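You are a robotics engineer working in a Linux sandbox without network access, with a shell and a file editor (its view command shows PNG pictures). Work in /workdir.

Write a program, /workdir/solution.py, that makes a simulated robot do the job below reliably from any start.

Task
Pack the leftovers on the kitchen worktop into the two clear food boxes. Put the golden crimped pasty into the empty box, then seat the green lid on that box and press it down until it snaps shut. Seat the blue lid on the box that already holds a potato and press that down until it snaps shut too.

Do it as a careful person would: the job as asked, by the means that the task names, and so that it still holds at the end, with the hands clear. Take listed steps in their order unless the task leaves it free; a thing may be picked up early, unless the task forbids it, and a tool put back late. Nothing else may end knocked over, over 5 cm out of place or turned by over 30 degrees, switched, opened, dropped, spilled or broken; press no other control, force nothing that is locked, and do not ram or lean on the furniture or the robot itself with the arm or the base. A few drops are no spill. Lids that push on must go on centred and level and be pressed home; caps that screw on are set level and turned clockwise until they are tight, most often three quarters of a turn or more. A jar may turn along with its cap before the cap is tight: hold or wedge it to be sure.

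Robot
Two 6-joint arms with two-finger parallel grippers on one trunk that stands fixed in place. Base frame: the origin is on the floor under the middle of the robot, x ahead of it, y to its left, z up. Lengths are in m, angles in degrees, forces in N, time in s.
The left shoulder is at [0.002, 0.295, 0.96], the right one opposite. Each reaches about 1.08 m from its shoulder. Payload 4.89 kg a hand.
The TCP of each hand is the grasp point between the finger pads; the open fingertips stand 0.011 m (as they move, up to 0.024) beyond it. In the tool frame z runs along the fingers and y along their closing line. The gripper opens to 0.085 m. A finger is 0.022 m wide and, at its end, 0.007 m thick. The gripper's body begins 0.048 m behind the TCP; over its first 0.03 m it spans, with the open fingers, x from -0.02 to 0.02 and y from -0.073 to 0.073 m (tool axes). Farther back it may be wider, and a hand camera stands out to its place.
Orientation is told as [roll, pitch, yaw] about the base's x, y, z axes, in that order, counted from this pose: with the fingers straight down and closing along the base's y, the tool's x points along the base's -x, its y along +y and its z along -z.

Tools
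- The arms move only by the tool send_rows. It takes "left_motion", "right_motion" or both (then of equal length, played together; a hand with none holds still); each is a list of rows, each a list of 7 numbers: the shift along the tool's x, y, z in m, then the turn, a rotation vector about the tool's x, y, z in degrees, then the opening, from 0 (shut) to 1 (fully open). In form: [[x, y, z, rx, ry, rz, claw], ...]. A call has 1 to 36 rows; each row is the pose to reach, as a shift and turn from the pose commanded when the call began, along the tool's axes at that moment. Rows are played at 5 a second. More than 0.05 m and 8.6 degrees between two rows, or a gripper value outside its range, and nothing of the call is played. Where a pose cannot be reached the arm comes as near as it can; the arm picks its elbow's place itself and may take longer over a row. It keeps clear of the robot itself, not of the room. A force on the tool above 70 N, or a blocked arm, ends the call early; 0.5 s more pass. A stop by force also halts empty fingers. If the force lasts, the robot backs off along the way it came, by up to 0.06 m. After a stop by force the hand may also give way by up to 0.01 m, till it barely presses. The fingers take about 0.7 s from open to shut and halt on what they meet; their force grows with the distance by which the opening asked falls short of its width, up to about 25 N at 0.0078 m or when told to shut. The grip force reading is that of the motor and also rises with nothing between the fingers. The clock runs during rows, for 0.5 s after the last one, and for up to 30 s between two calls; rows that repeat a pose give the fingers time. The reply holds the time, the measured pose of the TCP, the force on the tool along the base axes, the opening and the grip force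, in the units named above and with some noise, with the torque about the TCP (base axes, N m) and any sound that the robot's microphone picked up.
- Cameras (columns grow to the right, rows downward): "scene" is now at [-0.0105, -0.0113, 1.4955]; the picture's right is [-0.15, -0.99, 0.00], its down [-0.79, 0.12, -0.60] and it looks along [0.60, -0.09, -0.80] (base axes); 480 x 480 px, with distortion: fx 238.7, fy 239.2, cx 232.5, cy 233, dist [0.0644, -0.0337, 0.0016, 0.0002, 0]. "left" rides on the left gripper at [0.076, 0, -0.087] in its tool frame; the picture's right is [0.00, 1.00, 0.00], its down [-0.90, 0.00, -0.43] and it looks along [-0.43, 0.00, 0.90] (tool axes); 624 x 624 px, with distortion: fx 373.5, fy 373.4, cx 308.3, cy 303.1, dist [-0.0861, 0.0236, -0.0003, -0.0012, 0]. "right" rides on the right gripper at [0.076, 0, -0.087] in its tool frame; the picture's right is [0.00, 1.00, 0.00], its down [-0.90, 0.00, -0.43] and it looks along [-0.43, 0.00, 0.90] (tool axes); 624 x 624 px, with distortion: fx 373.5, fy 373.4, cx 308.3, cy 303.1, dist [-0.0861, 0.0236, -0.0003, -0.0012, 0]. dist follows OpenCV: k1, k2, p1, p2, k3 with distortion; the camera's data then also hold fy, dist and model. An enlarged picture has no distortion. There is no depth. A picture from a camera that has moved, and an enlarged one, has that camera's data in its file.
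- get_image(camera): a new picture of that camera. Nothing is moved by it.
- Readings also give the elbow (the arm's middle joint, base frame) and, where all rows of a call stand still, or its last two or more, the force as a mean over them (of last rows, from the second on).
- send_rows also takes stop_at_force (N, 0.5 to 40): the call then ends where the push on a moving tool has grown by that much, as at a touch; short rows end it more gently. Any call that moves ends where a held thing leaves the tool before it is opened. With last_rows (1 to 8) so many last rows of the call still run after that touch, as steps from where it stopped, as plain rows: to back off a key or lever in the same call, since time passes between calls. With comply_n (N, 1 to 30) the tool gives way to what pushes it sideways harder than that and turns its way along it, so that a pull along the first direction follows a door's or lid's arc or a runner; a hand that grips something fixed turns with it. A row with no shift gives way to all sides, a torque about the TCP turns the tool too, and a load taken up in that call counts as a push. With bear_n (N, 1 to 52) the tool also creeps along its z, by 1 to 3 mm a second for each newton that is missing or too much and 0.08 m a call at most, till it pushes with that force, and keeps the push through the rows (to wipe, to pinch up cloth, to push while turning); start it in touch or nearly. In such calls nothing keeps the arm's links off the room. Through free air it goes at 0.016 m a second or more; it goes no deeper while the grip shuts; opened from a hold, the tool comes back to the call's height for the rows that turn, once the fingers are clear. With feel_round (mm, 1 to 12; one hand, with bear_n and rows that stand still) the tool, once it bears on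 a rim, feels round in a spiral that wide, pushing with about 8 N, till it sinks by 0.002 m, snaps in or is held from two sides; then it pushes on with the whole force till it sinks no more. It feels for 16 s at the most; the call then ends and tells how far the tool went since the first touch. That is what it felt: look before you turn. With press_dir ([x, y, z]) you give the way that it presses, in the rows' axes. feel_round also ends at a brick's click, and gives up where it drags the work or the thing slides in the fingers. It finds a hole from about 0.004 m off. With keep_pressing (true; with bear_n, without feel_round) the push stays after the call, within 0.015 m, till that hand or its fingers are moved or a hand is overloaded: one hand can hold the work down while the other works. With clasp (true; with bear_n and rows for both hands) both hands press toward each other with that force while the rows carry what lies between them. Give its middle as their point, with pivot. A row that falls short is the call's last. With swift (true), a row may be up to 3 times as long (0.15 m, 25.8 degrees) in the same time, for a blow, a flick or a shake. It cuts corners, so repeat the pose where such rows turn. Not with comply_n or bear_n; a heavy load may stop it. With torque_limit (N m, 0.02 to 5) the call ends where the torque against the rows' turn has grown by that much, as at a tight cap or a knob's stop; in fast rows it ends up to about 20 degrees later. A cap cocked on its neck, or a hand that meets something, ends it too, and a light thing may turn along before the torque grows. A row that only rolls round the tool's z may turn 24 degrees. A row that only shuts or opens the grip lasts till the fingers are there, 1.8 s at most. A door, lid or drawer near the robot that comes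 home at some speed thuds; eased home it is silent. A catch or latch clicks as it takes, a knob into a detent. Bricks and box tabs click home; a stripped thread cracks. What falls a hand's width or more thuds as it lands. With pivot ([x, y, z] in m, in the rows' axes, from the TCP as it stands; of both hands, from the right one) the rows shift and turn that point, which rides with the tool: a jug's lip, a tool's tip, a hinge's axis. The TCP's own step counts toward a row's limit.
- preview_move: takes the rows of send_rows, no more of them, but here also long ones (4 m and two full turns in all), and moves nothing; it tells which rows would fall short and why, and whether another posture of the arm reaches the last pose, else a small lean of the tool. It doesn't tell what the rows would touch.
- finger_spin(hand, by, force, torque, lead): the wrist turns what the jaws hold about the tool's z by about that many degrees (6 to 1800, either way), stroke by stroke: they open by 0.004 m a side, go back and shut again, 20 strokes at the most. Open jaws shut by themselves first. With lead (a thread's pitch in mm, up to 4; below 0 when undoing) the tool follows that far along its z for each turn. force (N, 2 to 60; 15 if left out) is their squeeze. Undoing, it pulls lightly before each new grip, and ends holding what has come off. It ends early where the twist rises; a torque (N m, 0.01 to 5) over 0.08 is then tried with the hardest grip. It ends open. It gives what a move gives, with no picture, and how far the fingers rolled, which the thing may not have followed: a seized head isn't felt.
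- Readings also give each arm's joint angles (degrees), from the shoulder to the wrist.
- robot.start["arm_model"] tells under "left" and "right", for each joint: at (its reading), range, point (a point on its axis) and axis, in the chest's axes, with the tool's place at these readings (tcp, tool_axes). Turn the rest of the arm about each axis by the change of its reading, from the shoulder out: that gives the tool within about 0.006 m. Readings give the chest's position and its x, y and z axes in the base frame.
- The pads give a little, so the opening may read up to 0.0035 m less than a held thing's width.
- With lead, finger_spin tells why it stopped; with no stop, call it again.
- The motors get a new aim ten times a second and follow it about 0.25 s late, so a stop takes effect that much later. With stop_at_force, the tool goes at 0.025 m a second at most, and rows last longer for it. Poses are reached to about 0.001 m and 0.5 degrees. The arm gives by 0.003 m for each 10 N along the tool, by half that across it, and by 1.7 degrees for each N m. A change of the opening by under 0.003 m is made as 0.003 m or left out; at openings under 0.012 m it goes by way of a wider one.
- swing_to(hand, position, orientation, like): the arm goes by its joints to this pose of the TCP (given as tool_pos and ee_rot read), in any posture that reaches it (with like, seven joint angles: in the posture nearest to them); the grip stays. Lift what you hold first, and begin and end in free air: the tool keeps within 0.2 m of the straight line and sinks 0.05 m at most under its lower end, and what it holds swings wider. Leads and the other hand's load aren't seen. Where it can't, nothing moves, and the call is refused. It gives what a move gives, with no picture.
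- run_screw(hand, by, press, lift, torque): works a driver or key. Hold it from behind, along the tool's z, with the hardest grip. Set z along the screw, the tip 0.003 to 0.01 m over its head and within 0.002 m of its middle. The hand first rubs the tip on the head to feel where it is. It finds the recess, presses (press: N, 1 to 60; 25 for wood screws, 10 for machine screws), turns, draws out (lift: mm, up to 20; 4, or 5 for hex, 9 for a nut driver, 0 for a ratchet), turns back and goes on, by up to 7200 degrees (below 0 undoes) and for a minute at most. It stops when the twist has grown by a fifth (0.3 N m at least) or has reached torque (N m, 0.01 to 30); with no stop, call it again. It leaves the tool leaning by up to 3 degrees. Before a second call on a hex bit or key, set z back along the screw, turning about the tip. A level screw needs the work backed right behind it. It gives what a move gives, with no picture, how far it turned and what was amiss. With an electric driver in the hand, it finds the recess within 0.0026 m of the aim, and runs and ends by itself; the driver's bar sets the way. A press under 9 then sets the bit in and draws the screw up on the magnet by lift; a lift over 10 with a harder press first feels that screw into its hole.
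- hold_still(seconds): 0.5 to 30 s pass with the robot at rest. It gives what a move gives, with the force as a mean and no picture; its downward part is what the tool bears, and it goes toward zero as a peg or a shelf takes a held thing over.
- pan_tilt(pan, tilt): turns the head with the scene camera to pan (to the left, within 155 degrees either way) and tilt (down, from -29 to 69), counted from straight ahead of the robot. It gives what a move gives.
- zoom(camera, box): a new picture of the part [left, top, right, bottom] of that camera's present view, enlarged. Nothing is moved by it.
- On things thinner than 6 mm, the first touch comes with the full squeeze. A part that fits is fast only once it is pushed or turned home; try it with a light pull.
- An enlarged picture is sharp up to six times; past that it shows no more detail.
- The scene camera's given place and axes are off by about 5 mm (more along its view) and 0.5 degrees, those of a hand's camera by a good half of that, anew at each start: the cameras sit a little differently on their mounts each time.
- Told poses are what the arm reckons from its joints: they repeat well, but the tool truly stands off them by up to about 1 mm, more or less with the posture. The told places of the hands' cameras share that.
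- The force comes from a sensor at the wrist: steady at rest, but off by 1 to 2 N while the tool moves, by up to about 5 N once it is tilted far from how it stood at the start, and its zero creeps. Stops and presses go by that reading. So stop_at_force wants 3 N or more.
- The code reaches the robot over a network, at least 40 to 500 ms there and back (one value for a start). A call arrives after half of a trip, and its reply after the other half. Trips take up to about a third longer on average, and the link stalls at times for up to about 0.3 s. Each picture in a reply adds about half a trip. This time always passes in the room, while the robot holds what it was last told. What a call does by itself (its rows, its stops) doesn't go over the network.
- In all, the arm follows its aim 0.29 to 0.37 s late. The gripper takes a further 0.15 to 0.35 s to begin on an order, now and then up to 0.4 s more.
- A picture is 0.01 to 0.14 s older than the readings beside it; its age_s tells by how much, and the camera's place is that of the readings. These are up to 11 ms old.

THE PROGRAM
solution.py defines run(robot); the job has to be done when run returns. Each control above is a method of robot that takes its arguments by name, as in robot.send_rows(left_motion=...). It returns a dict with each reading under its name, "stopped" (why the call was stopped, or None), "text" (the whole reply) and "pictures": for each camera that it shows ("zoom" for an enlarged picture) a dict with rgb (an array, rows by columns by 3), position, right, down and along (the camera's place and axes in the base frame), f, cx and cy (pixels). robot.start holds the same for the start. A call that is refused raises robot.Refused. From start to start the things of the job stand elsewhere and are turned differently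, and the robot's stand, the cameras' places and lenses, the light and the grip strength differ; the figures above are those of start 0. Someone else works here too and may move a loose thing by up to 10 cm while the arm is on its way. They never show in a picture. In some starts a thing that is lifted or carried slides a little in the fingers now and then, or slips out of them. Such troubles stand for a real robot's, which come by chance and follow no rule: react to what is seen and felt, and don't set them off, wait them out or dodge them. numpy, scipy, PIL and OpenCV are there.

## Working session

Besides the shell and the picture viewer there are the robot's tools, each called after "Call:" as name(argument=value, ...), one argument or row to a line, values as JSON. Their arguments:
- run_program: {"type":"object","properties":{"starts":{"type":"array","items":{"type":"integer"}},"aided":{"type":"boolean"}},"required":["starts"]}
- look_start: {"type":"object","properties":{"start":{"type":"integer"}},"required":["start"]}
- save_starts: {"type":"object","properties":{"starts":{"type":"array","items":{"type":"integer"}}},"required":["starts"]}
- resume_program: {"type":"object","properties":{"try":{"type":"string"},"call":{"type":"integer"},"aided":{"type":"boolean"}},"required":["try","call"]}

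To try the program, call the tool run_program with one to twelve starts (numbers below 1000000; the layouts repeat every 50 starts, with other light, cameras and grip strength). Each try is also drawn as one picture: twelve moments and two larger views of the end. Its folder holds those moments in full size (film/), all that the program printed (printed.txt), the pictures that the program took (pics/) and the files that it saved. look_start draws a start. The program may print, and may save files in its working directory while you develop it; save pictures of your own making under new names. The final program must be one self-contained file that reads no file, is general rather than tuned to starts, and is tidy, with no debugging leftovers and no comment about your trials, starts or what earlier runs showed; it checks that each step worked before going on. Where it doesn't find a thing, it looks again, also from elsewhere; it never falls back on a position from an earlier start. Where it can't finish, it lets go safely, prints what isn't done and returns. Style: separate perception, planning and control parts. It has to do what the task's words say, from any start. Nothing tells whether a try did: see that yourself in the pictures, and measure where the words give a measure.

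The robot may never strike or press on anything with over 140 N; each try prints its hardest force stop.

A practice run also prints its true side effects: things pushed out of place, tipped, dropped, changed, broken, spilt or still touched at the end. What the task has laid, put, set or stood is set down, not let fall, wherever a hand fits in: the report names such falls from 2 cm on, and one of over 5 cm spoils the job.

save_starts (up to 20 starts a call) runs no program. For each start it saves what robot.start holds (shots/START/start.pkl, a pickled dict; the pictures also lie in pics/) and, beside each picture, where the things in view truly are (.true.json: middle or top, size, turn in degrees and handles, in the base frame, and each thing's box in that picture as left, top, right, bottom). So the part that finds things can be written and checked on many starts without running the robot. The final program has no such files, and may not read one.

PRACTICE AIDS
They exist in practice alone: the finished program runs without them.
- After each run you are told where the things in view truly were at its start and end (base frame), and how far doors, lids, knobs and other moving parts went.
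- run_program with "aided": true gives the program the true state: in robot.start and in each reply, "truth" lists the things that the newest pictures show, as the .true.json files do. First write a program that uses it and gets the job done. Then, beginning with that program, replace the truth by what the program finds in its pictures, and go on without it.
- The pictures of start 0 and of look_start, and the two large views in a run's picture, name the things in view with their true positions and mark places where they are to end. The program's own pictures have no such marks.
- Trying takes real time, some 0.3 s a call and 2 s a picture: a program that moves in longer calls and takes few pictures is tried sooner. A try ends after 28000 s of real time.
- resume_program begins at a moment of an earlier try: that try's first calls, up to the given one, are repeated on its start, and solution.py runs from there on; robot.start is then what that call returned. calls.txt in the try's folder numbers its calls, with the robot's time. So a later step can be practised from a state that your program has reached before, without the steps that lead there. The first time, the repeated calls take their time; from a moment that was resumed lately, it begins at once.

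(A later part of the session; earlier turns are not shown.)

```bash
cd /workdir && cat src/e_job.py; cat dev/e8.py dev/e9.py dev/build.sh dev/resume.py
```

```text
class Eyes:
    """Takes the pictures, and keeps what is known of the hand cameras' mounts."""

    HEAD_TILES = [(left, 0.31, 0.35) for left in (0.02, 0.325, 0.63)]
    HAND_TILES = [(left, top, 0.52) for left, top in product((0.0, 0.48), repeat=2)]

    def __init__(self, robot):
        self.robot = robot
        self.mounts = {}

    def view(self, camera):
        picture = self.robot.get_image(camera=camera)["pictures"][camera]
        return View.of(picture, self.mounts.get(camera, np.eye(4)))

    def calibrate(self, arm, spot):
        views = []
        for pose in calibration_viewpoints(arm.model, spot):
            arm.travel(pose)
            views.append(self.view(arm.side))
        self.mounts[arm.side] = mount_correction(views)

    def panorama(self, camera, pan):
        """All the worktop within reach, pieced together from enlarged pictures."""
        if camera == "scene":
            self.robot.pan_tilt(pan=pan, tilt=42)
        size = len(self.robot.start["pictures"][camera]["rgb"])
        views = []
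        for left, top, side in self.HEAD_TILES if camera == "scene" else self.HAND_TILES:
            box = [int(size * edge) for edge in (left, top, left + side, top + side)]
            views.append(View.of(self.robot.zoom(camera=camera, box=box)["pictures"]["zoom"]))
        return Overhead(views, (0.72, 0.01 * pan, WORKTOP + 0.02), (0.52, 0.65), 0.0015)

    def close_up(self, arm, centre, hidden=()):
        view = self.view(arm.side)
        for body in (*apply(arm.pose, finger_solids(arm.gap)), *hidden):
            view.hide(body)
        return Overhead([view], centre, 0.18, 0.0005)


@dataclass
class Load:
    thing: Thing
    first_hold: np.ndarray  # the tool's pose in the thing's frame when it gripped
    hold: np.ndarray        # the same after any slide in the fingers


class Packer:
    """The steps of the job. One arm works at a time while the other rests."""

    ATTEMPTS = 12
    PRESS_LIMIT = 52.0
    PASTY_GRIP = 4.0  # enough to carry it, too little to dent it

    def __init__(self, robot):
        self.troubles = (Setback, robot.Refused)
        self.arms = {side: Arm(robot, side) for side in ("left", "right")}
        self.models = {side: arm.model for side, arm in self.arms.items()}
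        self.arm = self.arms["right"]
        self.eyes = Eyes(robot)
        self.places = {}
        self.homes = {}
        self.load = None

    # ---- taking turns

    def park(self, arm):
        rest = arm.model.rest_pose()
        if self.places and not arm.raised:
            arm.travel(arm.model.above(hub_of(self.places)))
            arm.travel(rest)
        elif arm.distance_to(rest) > 0.01:
            arm.move(rest)

    def use(self, side):
        """Make this the working arm."""
        if self.arm.side != side:
            self.park(self.arm)
        self.arm = self.arms[side]
        if self.arm.raised:
            self.arm.travel(self.arm.model.above(hub_of(self.places)))
        if side not in self.eyes.mounts:
            self.eyes.calibrate(self.arm, hub_of(self.places))

    def transfer(self, thing, box):
        return plan_transfer(self.models, thing, box, self.places, self.arm.side)

    def choose_arm(self, thing, box):
        transfer = self.transfer(thing, box)
        upright = shift(*self.places[thing][:3, 3]) @ FINGERS_DOWN
        nearest = max(self.models, key=lambda side: self.models[side].posture(upright).spare)
        self.use(transfer.side if np.isfinite(transfer.cost) else nearest)

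    # ---- looking

    def survey(self, *things):
        """Find things from afar, from further places as long as one of them is doubtful."""
        for arm in self.arms.values():
            self.park(arm)
        best = dict.fromkeys(things, NOTHING)
        for camera, pan in (("scene", 0), ("left", 0), ("right", 0), ("scene", 30), ("scene", -30)):
            doubtful = [thing for thing in things if best[thing].support < 0.76]
            if not doubtful:
                break
            overhead = self.eyes.panorama(camera, pan)
            for thing in doubtful:
                sighting = recognise(overhead, thing, thing.levels[:1], self.places)
                best[thing] = best_of([best[thing], sighting])
        for thing, sighting in best.items():
            if sighting.support < 0.5:
                raise Setback(f"the {thing.name} is not to be seen")
        self.places.update({thing: sighting.pose for thing, sighting in best.items()})

    def inspect(self, thing):
        """Measure a thing from close above, following it if it has been moved."""
        for _ in range(4):
            expected = self.places[thing]
            target = levelled(expected @ shift(z=thing.widest))
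            self.use(self.arm.side)
            self.arm.travel(viewpoint(self.arm.model, target))
            if self.arm.opening < FULL_OPENING:
                self.arm.grip(FULL_OPENING)
            overhead = self.eyes.close_up(self.arm, target[:3, 3])
            sighting = recognise(overhead, thing, thing.levels, self.places)
            if not sighting.convincing:
                self.survey(thing)
                continue
            self.places[thing] = sighting.pose
            if sighting.visible > 0.9 or apart(sighting.pose, expected) < 0.003:
                return overhead
        raise Setback(f"the {thing.name} could not be measured")

    def check_load(self):
        """Measure how the load lies in the fingers, and return its pose."""
        arm, load = self.arm, self.load
        expected = arm.pose @ np.linalg.inv(load.first_hold)
        overhead = self.eyes.close_up(arm, apply(expected, (0.0, 0.0, load.thing.widest)))
        pinched = apply(load.first_hold, (0.0, 0.0, fingertip_reach(arm.gap) - 0.002))
        play = HELD_ACROSS if load.thing is PASTY else HELD_BY_THE_RIM
        sighting = fit_outline(overhead, load.thing, expected, play, pinched)
        if not arm.holding or sighting.agreement < 0.45:
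            raise Setback(f"the {load.thing.name} has slipped")
        slide, doubt = relative(expected, sighting.pose), 0.002 + 2 * load.thing.ragged
        noticeable = abs(slide[0, 3]) > doubt or tilt_of(slide) > 1000 * doubt
        load.hold = relative(sighting.pose, arm.pose) if noticeable else load.first_hold
        if abs(slide[0, 3]) > 0.012 or tilt_of(slide) > 2500 * doubt:
            raise Setback(f"the {load.thing.name} hangs askew")
        return sighting.pose

    def pasty_is_packed(self):
        overhead = self.inspect(PASTY_BOX)
        return PASTY in self.homes and food_in(overhead, self.places[PASTY_BOX]) > 1.0

    # ---- carrying

    def pick_up(self, thing, box):
        """Measure a thing and lift it in a hold that suits its box."""
        for _ in range(4):
            self.inspect(thing)
            transfer = self.transfer(thing, box)
            if np.isinf(transfer.cost):
                if thing is PASTY:
                    self.push_pasty()
            elif transfer.side == self.arm.side:
                break
            else:
                self.use(transfer.side)
        else:
            raise Setback(f"the {thing.name} cannot be gripped where it lies")
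        arm, place = self.arm, self.places[thing]
        leaning = thing in LIDS and tilt_of(place) > 4.0
        if thing not in self.homes or not leaning and place[2, 3] < WORKTOP + BOX_HEIGHT:
            self.homes[thing] = place
        if thing is PASTY:
            self.grip_pasty(transfer.grasp)
        else:
            self.grip_lid(transfer.grasp, transfer.grasp @ np.linalg.inv(transfer.hold))
        hold = transfer.hold @ relative(transfer.grasp, at_height(transfer.grasp, arm.pose[2, 3]))
        self.load = Load(thing, hold, hold)
        arm.rise()
        if leaning:
            level = levelled(place) @ hold
            over = shift(*arm.pose[:3, 3] - level[:3, 3]) @ level
            arm.travel(arm.model.drawn_in(at_height(over, TRAVEL_HEIGHT)), step=0.01)
        self.check_load()

    def push_pasty(self):
        stroke = plan_stroke(self.models, self.places, self.arm.side)
        if np.isinf(stroke.cost):
            raise Setback("the pasty can neither be gripped nor pushed where it lies")
        self.use(stroke.side)
        arm = self.arm
        arm.opening = FORK_OPENING
        arm.travel(shift(z=HOVER) @ stroke.start)
        if arm.feel(stroke.start):
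            raise Setback("there is no room behind the pasty")
        arm.feel(stroke.end, step=0.003, force=6.0)
        arm.move(arm.model.path(arm.pose, stroke.start, 0.006)[0])
        arm.rise()
        self.places[PASTY] = shift(*arm.pose[:2, 3] - stroke.start[:2, 3]) @ self.places[PASTY]

    def touch_down(self, grasp, ground, opening, width):
        """Feel for the ground under a grasp, and stand so that the closing fingers just clear it.
        Slanted ground would give way, so it is not followed far."""
        arm, up = self.arm, ground[:3, 2]
        contact = grasp @ shift(z=fingertip_reach(width) - fingertip_reach(opening))
        depth = 0.0005 if tilt_of(ground) > 4.0 else 0.008
        arm.opening = opening
        arm.travel(arm.model.drawn_in(shift(*(HOVER + 0.015) * up) @ contact))
        if not arm.feel(shift(*HOVER * up) @ contact):
            arm.feel(shift(*-depth * up) @ contact)
        error = (arm.pose[:3, 3] - contact[:3, 3]) @ up
        if not -0.005 < error < 0.002:
            raise Setback("the fingers did not come down where they should")
        arm.settle(shift(*(error + 0.0005) * up) @ grasp)

    def grip_pasty(self, grasp):
        arm = self.arm
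        self.touch_down(grasp, shift(z=WORKTOP), FULL_OPENING, PASTY_WIDTH)
        arm.grip(0.081, 0.0775, 0.074)
        for opening in PASTY_WIDTH - np.arange(0.002, 0.018, 0.001):
            arm.grip(opening + 0.004)  # the fingers make no step of less than 3 mm
            arm.grip(opening)
            if arm.reading("grasp_force") >= self.PASTY_GRIP:
                return
        raise Setback("the fingers missed the pasty")

    def grip_lid(self, grasp, lid):
        self.touch_down(grasp, lid, RIM_OPENING, LID_RIM_WIDTH)
        self.arm.grip(*np.linspace(RIM_OPENING, 0.0, 10)[1:])
        if abs(self.arm.gap - LID_RIM_WIDTH) > 0.002:
            raise Setback("the fingers missed the lid's rim")

    def bring_over(self, box):
        """Carry the load to its box, look at both once more, and return the seat."""
        arm, load = self.arm, self.load
        for _ in range(4):
            expected = self.places[box]
            cost, seat = best_seat(arm.model, load.thing, load.first_hold, box, self.places)
            if np.isinf(cost):
                break
            peek = arm.model.drawn_in(peek_pose(load.thing, seat, load.first_hold))
            arm.travel(peek, step=0.02, height=peek[2, 3])
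            carried = apply(self.check_load(), load.thing.solid)
            overhead = self.eyes.close_up(arm, apply(expected, (0.0, 0.0, BOX_HEIGHT)), [carried])
            sighting = fit_outline(overhead, box, expected)
            if not sighting.convincing:
                sighting = recognise_box(overhead, box, self.places)
            if not sighting.convincing:
                break
            if apart(sighting.pose, expected) < 0.002:
                return seat
            self.places[box] = sighting.pose
        raise Setback(f"the {box.name} is no longer where it was")

    def release(self):
        """Open just enough to let go, and draw the fingers up."""
        arm = self.arm
        if self.load:
            lying = arm.pose @ np.linalg.inv(self.load.hold)
            level = min(self.load.thing.levels, key=lambda level: abs(level - lying[2, 3]))
            self.places[self.load.thing] = at_height(levelled(lying), level)
        self.load = None
        if arm.gap < RIM_OPENING:
            arm.grip(*arm.gap + np.array([0.004, 0.008, 0.012]))
        else:
            arm.grip(*[arm.gap + 0.003] * 5)
        if arm.pose[2, 3] < TRAVEL_HEIGHT - HOVER:
            arm.rise()

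    def let_go_safely(self):
        """Set down what is still held where it was taken from, and free the fingers."""
        arm, load = self.arm, self.load
        if load and arm.holding:
            tool = self.homes[load.thing] @ load.hold
            if apart(arm.pose, tool) > 0.005:
                arm.travel(shift(z=HOVER) @ tool, step=0.02)
            arm.feel(tool)
        self.release()

    # ---- the steps

    def find_things(self):
        self.survey(PASTY, PASTY_BOX, POTATO_BOX, GREEN_LID, BLUE_LID)

    def pack_pasty(self):
        """The fingers do not fit into the box beside the pasty, so they go down to its rim."""
        self.choose_arm(PASTY, PASTY_BOX)
        if self.pasty_is_packed():
            return
        self.pick_up(PASTY, PASTY_BOX)
        arm = self.arm
        seat = self.bring_over(PASTY_BOX)
        carried = arm.pose @ np.linalg.inv(self.load.hold)
        over = shift(*seat[:2, 3] - carried[:2, 3]) @ arm.pose
        tips = apply(over, finger_solids(arm.gap)[0])[:, 2].min()
        at_rim = shift(z=WORKTOP + BOX_HEIGHT - tips) @ over
        arm.move(over, shift(z=0.012) @ at_rim, step=0.005)
        arm.feel(shift(z=-0.002) @ at_rim)
        if arm.height_over(at_rim) > 0.006:
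            raise Setback("the pasty does not go into the box")
        self.release()
        if not self.pasty_is_packed():
            raise Setback("the pasty is not in the box")

    def seat_lid(self, lid, box):
        """Hook the held side over the rim, nudge the box square with it, and lower it level."""
        arm = self.arm
        seat = self.bring_over(box)
        arm.move(hooked(seat, self.load.hold, 0.008, 0.0, -0.022), step=0.015)
        self.check_load()
        pose = partial(hooked, seat, self.load.hold)
        arm.settle(pose(0.008, 9.0, -0.012))
        if arm.feel(pose(0.008, 9.0, 0.003)):
            raise Setback(f"the {lid.name} caught on the rim")
        arm.move(pose(-0.005, 9.0, 0.003), pose(-0.0042, 9.0, 0.003), pose(-0.0042, 8.0, 0.007),
                 pose(-0.0042, 3.0, 0.007), step=0.002)
        if tilt_of(self.check_load()) > 6.0:
            raise Setback(f"the {lid.name} jams")
        seated = seat @ shift(y=-0.0042 * np.sign(self.load.hold[1, 3])) @ self.load.hold
        arm.move(shift(z=0.002) @ seated, step=0.002)
        arm.feel(shift(z=-0.004) @ seated)
        if abs(arm.height_over(seated)) > 0.002 or tilt_of(self.check_load()) > 3.0:
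            raise Setback(f"the {lid.name} does not lie level")
        self.release()

    def press_lid(self, lid):
        self.inspect(lid)
        arm = self.arm
        press = plan_press(arm.model, self.places[lid], arm.pose)
        arm.grip(0.0)
        arm.travel(shift(z=0.015) @ press)
        if not arm.feel(shift(z=-0.005) @ press) or arm.height_over(press) > 0.002:
            raise Setback(f"the {lid.name} is not seated")
        arm.press(self.PRESS_LIMIT)
        arm.move(shift(z=HOVER) @ press, step=0.005)
        if not arm.snapped:
            raise Setback(f"the {lid.name} did not snap")

    def close_box(self, lid, box):
        self.choose_arm(lid, box)
        if outside_box(self.places[lid][None, :3, 3], self.places[box])[0] > LID_HALF[1]:
            self.inspect(box)
        self.pick_up(lid, box)
        self.arm.snapped = False
        self.seat_lid(lid, box)
        self.press_lid(lid)

    def withdraw(self):
        self.park(self.arm)

    def attempt(self, step):
        """Do a step, beginning it anew after each setback; True once it has worked."""
        upset = self.load is not None
        for _ in range(self.ATTEMPTS):
            try:
                if upset:
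                    self.let_go_safely()
                step()
                return True
            except self.troubles as trouble:
                print("Setback:", trouble)
                upset = True
        return False


def run(robot):
    packer = Packer(robot)
    steps = [("find the things", packer.find_things),
             ("put the pasty into the empty box", packer.pack_pasty),
             ("shut that box with the green lid", partial(packer.close_box, GREEN_LID, PASTY_BOX)),
             ("shut the other with the blue lid", partial(packer.close_box, BLUE_LID, POTATO_BOX))]
    while steps and packer.attempt(steps[0][1]):
        steps.pop(0)
    if not packer.attempt(packer.withdraw):
        steps.append(("take the hands clear", packer.withdraw))
    for name, _ in steps:
        print("Not done:", name)


# ---- dev: practise recovery by opening the fingers on the way
DROPS={'golden':3,'green':2,'blue':2}
_travel=Arm.travel; _bring=Packer.bring_over
def bring(self,box):
    arm,load=self.arm,self.load; c=load.thing.colour
    if LEFT[c]>0:
        LEFT[c]-=1
        cost,seat=best_seat(arm.model,load.thing,load.first_hold,box,self.places)
        peek=arm.model.drawn_in(peek_pose(load.thing,seat,load.first_hold))
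        way=arm.model.path(arm.model.drawn_in(at_height(arm.pose,peek[2,3])),peek,.005)
        if c!='golden': way+=arm.model.path(peek,hooked(seat,load.hold,.008,0,-.022),.005)
        d=np.array([outside_box((p@np.linalg.inv(load.hold))[None,:3,3],self.places[box])[0] for p in way])
        ok=np.where((d<.045)&((d>-.02)|(c!='golden')))[0]
        k=RNG.choice(ok); p=arm.model.drawn_in(way[k])
        arm.travel(p,step=.02,height=peek[2,3])
        arm.grip(arm.gap+.012)
        _say('DROP',c,'edge distance %.3f'%d[k])
        raise Setback('practice drop')
    return _bring(self,box)
Packer.bring_over=bring
_run2=run
def print(*a,**k):
    if 'file' in k: _print(*a,**k)
    else:
        _say('PRINT',*a)
        if a[0]=='Not done:': _print(*a)
def run(robot):
    global LEFT,RNG
    LEFT=dict(DROPS); RNG=np.random.default_rng(int(robot.start['pictures']['scene']['rgb'].sum()))
    _run2(robot)


def run(robot):
    global R
    R=Recorder(resumed(robot,9)); P=Packer(R)
    P.arm.grip(FULL_OPENING); P.arm.rise()
    P.places={PASTY:shift(.65,-.05,.93)}; P.park(P.arm); P.places={}
    P.find_things(); P.inspect(PASTY_BOX); P.inspect(PASTY); arm=P.arm
    pasty=P.places[PASTY]; corners=apply(pasty,PASTY.solid); f=footprint(pasty)
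    f=max((f@turn(z=a) for a in(90,-90)),key=lambda f:outside_box(apply(f,[(.03,0,0)]),P.places[PASTY_BOX])[0])
    start=min((at_height(f,corners[:,2].max())@shift(x=-.005)@pinch(0.,fl,0) for fl in(0,180)),key=arm.model.strain)
    arm.grip(0.); arm.travel(shift(z=.015)@start); arm.feel(shift(z=-.025)@start)
    print(_st(arm),start[2,3])
    arm.follow(arm.model.path(arm.pose,shift(*.05*f[:3,0])@arm.pose,.003),bear_n=3)
    print(arm.reply['text'][:100],_st(arm),arm.reply['stopped'])
    arm.rise(); P.inspect(PASTY); P.inspect(PASTY_BOX); print(P.transfer(PASTY,PASTY_BOX).cost,[(t['centre'],t['yaw'],t['tilt']) for t in R.truth if t['name'] in('pasty','food box')])
#!/bin/sh
# usage: build.sh [dev files...]   (no arguments: the final program)
cd /workdir
cat src/*.py "$@" > solution.py
# ---- dev: fill in what a resumed start lacks
import pickle
def resumed(robot, start):
    s=pickle.load(open('/workdir/shots/%d/start.pkl'%(start%50),'rb'))
    for k in s:
        if k not in robot.start or (k=='pictures' and not robot.start[k]): robot.start[k]=s[k]
    return robot
```

```bash
cd /workdir && cat dev/tr.sh dev/sum.sh dev/rec.py dev/trace.py; dev/tr.sh 037_start8 0 200 | head -80; ls runs/037_start8 runs/037_start8/pics
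```

```text
#!/bin/sh
# tr.sh run from to : compact trace
awk -F'[][]' -v a=$2 -v b=$3 '$2>=a && $2<=b' /workdir/runs/$1/trace.txt | grep -v -e fit_slanted -e settle -e 'grip 0.08' -e 'grip 0.07[14]0' | sed -e 's/box for the pasty/Ebox/; s/box with the potato/Pbox/; s/stopped in row//; s/; the commanded.*//; s/ F \[.*//; s/ \[[0-9.]*, [0-9.]*\]$//; s/0\.9300 //; s/ t0\.0\]/]/' | cut -c1-170
#!/bin/sh
# compact story of a run: drops, setbacks, first sighting after them
for r in "$@"; do echo "== $r"; awk '/DROP|Setback|Not done/{if($0!~/practice/)print; w=1; next} /DONE (push|pack|press)/{print; w=/push/} / see (pasty|green|blue).*TRUE/{if(w)print; w=0}' /workdir/runs/$r/trace.txt | sed -e 's/PRINT Setback: //; s/stopped in row//; s/; the commanded.*//; s/ \[[0-9.]*, [0-9.]*\]$//; s/\[[0-9.-]* [0-9.-]* \([0-9.]*\) y/[\1 y/' | cut -c1-130 | head -${N:-40}; done
# ---- dev harness: records pictures' meta data and truth
import json, time
class Recorder:
    def __init__(s, robot):
        s._r=robot; s.start=robot.start; s.Refused=robot.Refused; s.meta=[]; s.tag=''; s.last=robot.start; s.truth=robot.start.get('truth',[]); s.n=0
    def __getattr__(s, name):
        f=getattr(s._r,name)
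        def call(**kw):
            r=f(**kw); s.n+=1
            if 'left_tool_pos' in r: s.last=r
            if r.get('truth') and r.get('pictures'): s.truth=r['truth']
            for k in r:
                if 'leant' in k or k=='heard' or 'out of reach' in k: print('  [%d]'%s.n,k,r[k])
            if r.get('stopped') and 'as much as' not in r['stopped']: print('  [%d] STOP'%s.n,r['stopped'][:90])
            for c in r.get('pictures',{}):
                cam=kw.get('camera',c)
                s.meta.append(dict(tag=s.tag,call=s.n,cam=cam,kind=c,truth=[t for t in r.get('truth',[]) if t['name'] in('pasty','lid','food box')],
                    reading={k:v for k,v in s.last.items() if k.startswith(cam+'_')}))
                json.dump(s.meta,open('meta.json','w'))
            return r
        return call
def true_pose(t):
    z={'pasty':t['centre'][2]-0.0175,'food box':0.93,'lid':t['centre'][2]+0.0085}[t['name']]
    return shift(t['centre'][0],t['centre'][1],z)@turn(z=t['yaw'])


# ---- dev tracing
def _p(pose): return '[%.4f %.4f %.4f y%.1f t%.1f]'%(*pose[:3,3],yaw_of(pose),tilt_of(pose))
def _rel(a,b):
    r=relative(a,b); return '(%.1f %.1f %.1f mm; %.1f %.1f %.1f deg)'%(*(r[:3,3]*1e3),*rotation_vector(r))
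def _wrap(cls,name,after):
    f=getattr(cls,name)
    def g(self,*a,**k):
        r=f(self,*a,**k); after(self,r,*a); return r
    setattr(cls,name,g)
def _say(*a):
    with open('trace.txt','a') as f: print('[%d]'%R.n,*a,file=f)
def _st(a): return 'z %.4f gap %.4f g %.1f F %s'%(a.pose[2,3],a.gap,a.reading('grasp_force'),a.reading('wrist_force'))
def _dw(a,goal): return np.round((a.pose[:3,3]-goal[:3,3])*1e3,1)
_wrap(Arm,'feel',lambda s,r,goal,*a:_say('feel',r,_dw(s,goal),_st(s)))
_wrap(Arm,'grip',lambda s,r,*a:_say('grip %.4f'%a[-1],_st(s)))
_wrap(Arm,'settle',lambda s,r,goal:_say('settle',_dw(s,goal),_st(s)))
_wrap(Arm,'press',lambda s,r,*a:_say('press',r,_st(s)))
def _truth(thing,pose):
    n={'clear':'food box','golden':'pasty'}.get(thing.colour,'lid')
    ts=[t for t in R.truth if t['name']==n]
    if not ts: return ''
    t=min(ts,key=lambda t:np.linalg.norm(np.array(t['centre'][:2])-pose[:2,3]))
    return 'TRUE %s y%s t%s %s'%(t['centre'],t.get('yaw'),t.get('tilt'),t.get('foot_top_z'))
_rec=recognise
def recognise(o,thing,*a):
    s=_rec(o,thing,*a); _say('see',thing.name,'%.2f/%.2f'%(s.support,s.visible),_p(s.pose),_truth(thing,s.pose)); return s
_fit=fit_outline
import sys
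def fit_outline(*a,**k):
    s=_fit(*a,**k); who=sys._getframe(1).f_code.co_name
    if not who.startswith('<') and who not in('search','recognise','fit_slanted'):
        thing=[x for x in a if isinstance(x,Thing)][0]; pose=[x for x in a if isinstance(x,np.ndarray) and x.shape==(4,4)][0]
        _say(who,thing.name,'%.2f/%.2f'%(s.support,s.visible),_rel(pose,s.pose),_p(s.pose),_truth(thing,s.pose))
    return s
_run=run
_print=print
def print(*a,**k):
    _print(*a,**k)
    if 'file' not in k: _say('PRINT',*a)
for _n in('pack_pasty','push_pasty','pick_up','seat_lid','press_lid','let_go_safely'):
    _wrap(Packer,_n,lambda s,r,*a,_n=_n:_say('DONE',_n,s.arm.side,'lean %.0f'%lean_of(s.arm.pose)))
def run(robot):
    global R
    R=Recorder(robot)
    try: _run(R)
    except Setback as e: print('SETBACK',e)
    for t in R.truth:
        if t['name'] in('pasty','lid','food box'): _say('END',t['name'],t['centre'],t.get('yaw'),t.get('tilt'),t.get('foot_top_z'))
[8] see pasty 0.50/1.00 [0.3704 0.2053 y84.0] TRUE [0.818, -0.238, 0.966] y-117.0 t51
[8] see Ebox 0.74/1.00 [0.7100 -0.2216 y170.7] TRUE [0.698, -0.215, 0.96] y-9.0 t0
[8] see Pbox 0.87/1.00 [0.5026 0.0336 y83.8] TRUE [0.496, 0.035, 0.96] y-96.0 t0
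[8] see green lid 1.00/1.00 [0.4556 -0.3080 0.9570 y84.2] 
[8] see blue lid 0.81/1.00 [0.5291 0.2020 0.9570 y83.4] 
[12] see pasty 0.63/1.00 [0.4918 0.0372 0.9484 y-79.5 t37.4] TRUE [0.818, -0.238, 0.966] y-117.0 t51
[12] see Ebox 0.76/1.00 [0.6989 -0.2164 y171.0] TRUE [0.698, -0.215, 0.96] y-9.0 t0
[16] see pasty 0.50/1.00 [0.7167 0.2465 y-121.9] TRUE [0.818, -0.238, 0.966] y-117.0 t51
[20] see pasty 0.53/1.00 [0.7343 0.2425 y50.0] TRUE [0.818, -0.238, 0.966] y-117.0 t51
[24] see pasty 0.64/1.00 [0.2792 -0.5552 0.9709 y85.3 t79.8] TRUE [0.818, -0.238, 0.966] y-117.0 t51
[35] see Ebox 0.98/1.00 [0.6974 -0.2140 y171.0] TRUE [0.698, -0.215, 0.96] y-9.0 t0
[37] see pasty 0.47/1.00 [0.2938 -0.5928 y84.5] TRUE [0.818, -0.238, 0.966] y-117.0 t51
[43] see pasty 0.61/1.00 [0.3597 0.1970 0.9614 y83.7 t67.0] TRUE [0.818, -0.238, 0.966] y-117.0 t51
[47] see pasty 0.63/1.00 [0.4915 0.0373 0.9492 y-79.9 t37.7] TRUE [0.818, -0.238, 0.966] y-117.0 t51
[51] see pasty 0.54/1.00 [0.7228 0.2549 y52.1] TRUE [0.818, -0.238, 0.966] y-117.0 t51
[55] see pasty 0.53/1.00 [0.7354 0.2422 y48.1] TRUE [0.818, -0.238, 0.966] y-117.0 t51
[59] see pasty 0.64/1.00 [0.2793 -0.5572 0.9692 y85.1 t78.1] TRUE [0.818, -0.238, 0.966] y-117.0 t51
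[62] see pasty 0.45/1.00 [0.2946 -0.5974 y84.5] TRUE [0.818, -0.238, 0.966] y-117.0 t51
[68] see pasty 0.52/1.00 [0.3706 0.2058 y83.9] TRUE [0.818, -0.238, 0.966] y-117.0 t51
[72] see pasty 0.63/1.00 [0.4917 0.0370 0.9488 y-80.1 t37.4] TRUE [0.818, -0.238, 0.966] y-117.0 t51
[76] see pasty 0.73/1.00 [0.6866 0.2207 0.9558 y-146.1 t52.0] TRUE [0.818, -0.238, 0.966] y-117.0 t51
[80] see pasty 0.50/1.00 [0.3718 0.2206 y84.2] TRUE [0.818, -0.238, 0.966] y-117.0 t51
[84] see pasty 0.64/1.00 [0.2793 -0.5559 0.9701 y85.2 t78.9] TRUE [0.818, -0.238, 0.966] y-117.0 t51
[87] see pasty 0.37/1.00 [0.7144 0.2518 y51.7] TRUE [0.818, -0.238, 0.966] y-117.0 t51
[93] see pasty 0.50/1.00 [0.3708 0.2060 y83.9] TRUE [0.818, -0.238, 0.966] y-117.0 t51
[97] see pasty 0.64/1.00 [0.4912 0.0379 0.9481 y-77.2 t41.0] TRUE [0.818, -0.238, 0.966] y-117.0 t51
[101] see pasty 0.72/1.00 [0.6870 0.2216 0.9550 y-146.0 t51.3] TRUE [0.818, -0.238, 0.966] y-117.0 t51
[105] see pasty 0.52/1.00 [0.3715 0.2202 y84.1] TRUE [0.818, -0.238, 0.966] y-117.0 t51
[109] see pasty 0.52/1.00 [0.2864 -0.5726 y84.0] TRUE [0.818, -0.238, 0.966] y-117.0 t51
[112] see pasty 0.36/1.00 [0.7144 0.2519 y51.9] TRUE [0.818, -0.238, 0.966] y-117.0 t51
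[118] see pasty 0.50/1.00 [0.3710 0.2062 y84.0] TRUE [0.818, -0.238, 0.966] y-117.0 t51
[122] see pasty 0.52/1.00 [0.5001 0.0347 y-76.2] TRUE [0.818, -0.238, 0.966] y-117.0 t51
[126] see pasty 0.53/1.00 [0.7131 0.2441 y-135.5] TRUE [0.818, -0.238, 0.966] y-117.0 t51
[130] see pasty 0.52/1.00 [0.3700 0.2178 y84.0] TRUE [0.818, -0.238, 0.966] y-117.0 t51
[134] see pasty 0.63/1.00 [0.2796 -0.5538 0.9701 y85.0 t80.2] TRUE [0.818, -0.238, 0.966] y-117.0 t51
runs/037_start8:
calls.txt
film
film.png
meta.json
pics
printed.txt
solution.py
trace.txt

runs/037_start8/pics:
058_zoom.json
058_zoom.png
059_zoom.json
059_zoom.png
060_zoom.json
060_zoom.png
061_zoom.json
061_zoom.png
063_zoom.json
063_zoom.png
064_zoom.json
064_zoom.png
065_zoom.json
065_zoom.png
066_zoom.json
066_zoom.png
067_zoom.json
067_zoom.png
068_zoom.json
068_zoom.png
069_zoom.json
069_zoom.png
072_zoom.json
072_zoom.png
073_zoom.json
073_zoom.png
074_zoom.json
074_zoom.png
076_zoom.json
076_zoom.png
077_zoom.json
077_zoom.png
078_zoom.json
078_zoom.png
082_right.json
082_right.png
085_right.json
085_right.png
087_right.json
087_right.png
089_right.json
089_right.png
092_right.json
092_right.png
094_right.json
094_right.png
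099_zoom.json
099_zoom.png
100_zoom.json
100_zoom.png
101_zoom.json
101_zoom.png
102_zoom.json
102_zoom.png
104_zoom.json
104_zoom.png
105_zoom.json
105_zoom.png
106_zoom.json
106_zoom.png
107_zoom.json
107_zoom.png
108_zoom.json
108_zoom.png
109_zoom.json
109_zoom.png
110_zoom.json
110_zoom.png
112_zoom.json
112_zoom.png
113_zoom.json
113_zoom.png
114_zoom.json
114_zoom.png
117_zoom.json
117_zoom.png
118_zoom.json
118_zoom.png
119_zoom.json
119_zoom.png
123_right.json
123_right.png
128_zoom.json
128_zoom.png
129_zoom.json
129_zoom.png
130_zoom.json
130_zoom.png
131_zoom.json
131_zoom.png
132_zoom.json
132_zoom.png
133_zoom.json
133_zoom.png
134_zoom.json
134_zoom.png
135_zoom.json
135_zoom.png
136_zoom.json
136_zoom.png
137_zoom.json
137_zoom.png
138_zoom.json
138_zoom.png
141_zoom.json
141_zoom.png
142_zoom.json
142_zoom.png
143_zoom.json
143_zoom.png
145_zoom.json
145_zoom.png
146_zoom.json
146_zoom.png
147_zoom.json
147_zoom.png
151_right.json
151_right.png
156_zoom.json
156_zoom.png
157_zoom.json
157_zoom.png
158_zoom.json
158_zoom.png
159_zoom.json
159_zoom.png
160_zoom.json
160_zoom.png
161_zoom.json
161_zoom.png
162_zoom.json
162_zoom.png
163_zoom.json
163_zoom.png
165_zoom.json
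165_zoom.png
166_zoom.json
166_zoom.png
167_zoom.json
167_zoom.png
169_zoom.json
169_zoom.png
170_zoom.json
170_zoom.png
171_zoom.json
171_zoom.png
173_zoom.json
173_zoom.png
174_zoom.json
174_zoom.png
175_zoom.json
175_zoom.png
179_right.json
179_right.png
184_zoom.json
184_zoom.png
185_zoom.json
185_zoom.png
186_zoom.json
186_zoom.png
187_zoom.json
187_zoom.png
188_zoom.json
188_zoom.png
189_zoom.json
189_zoom.png
190_zoom.json
190_zoom.png
191_zoom.json
191_zoom.png
192_zoom.json
192_zoom.png
193_zoom.json
193_zoom.png
194_zoom.json
194_zoom.png
196_zoom.json
196_zoom.png
197_zoom.json
197_zoom.png
198_zoom.json
198_zoom.png
201_zoom.json
201_zoom.png
202_zoom.json
202_zoom.png
203_zoom.json
203_zoom.png
```

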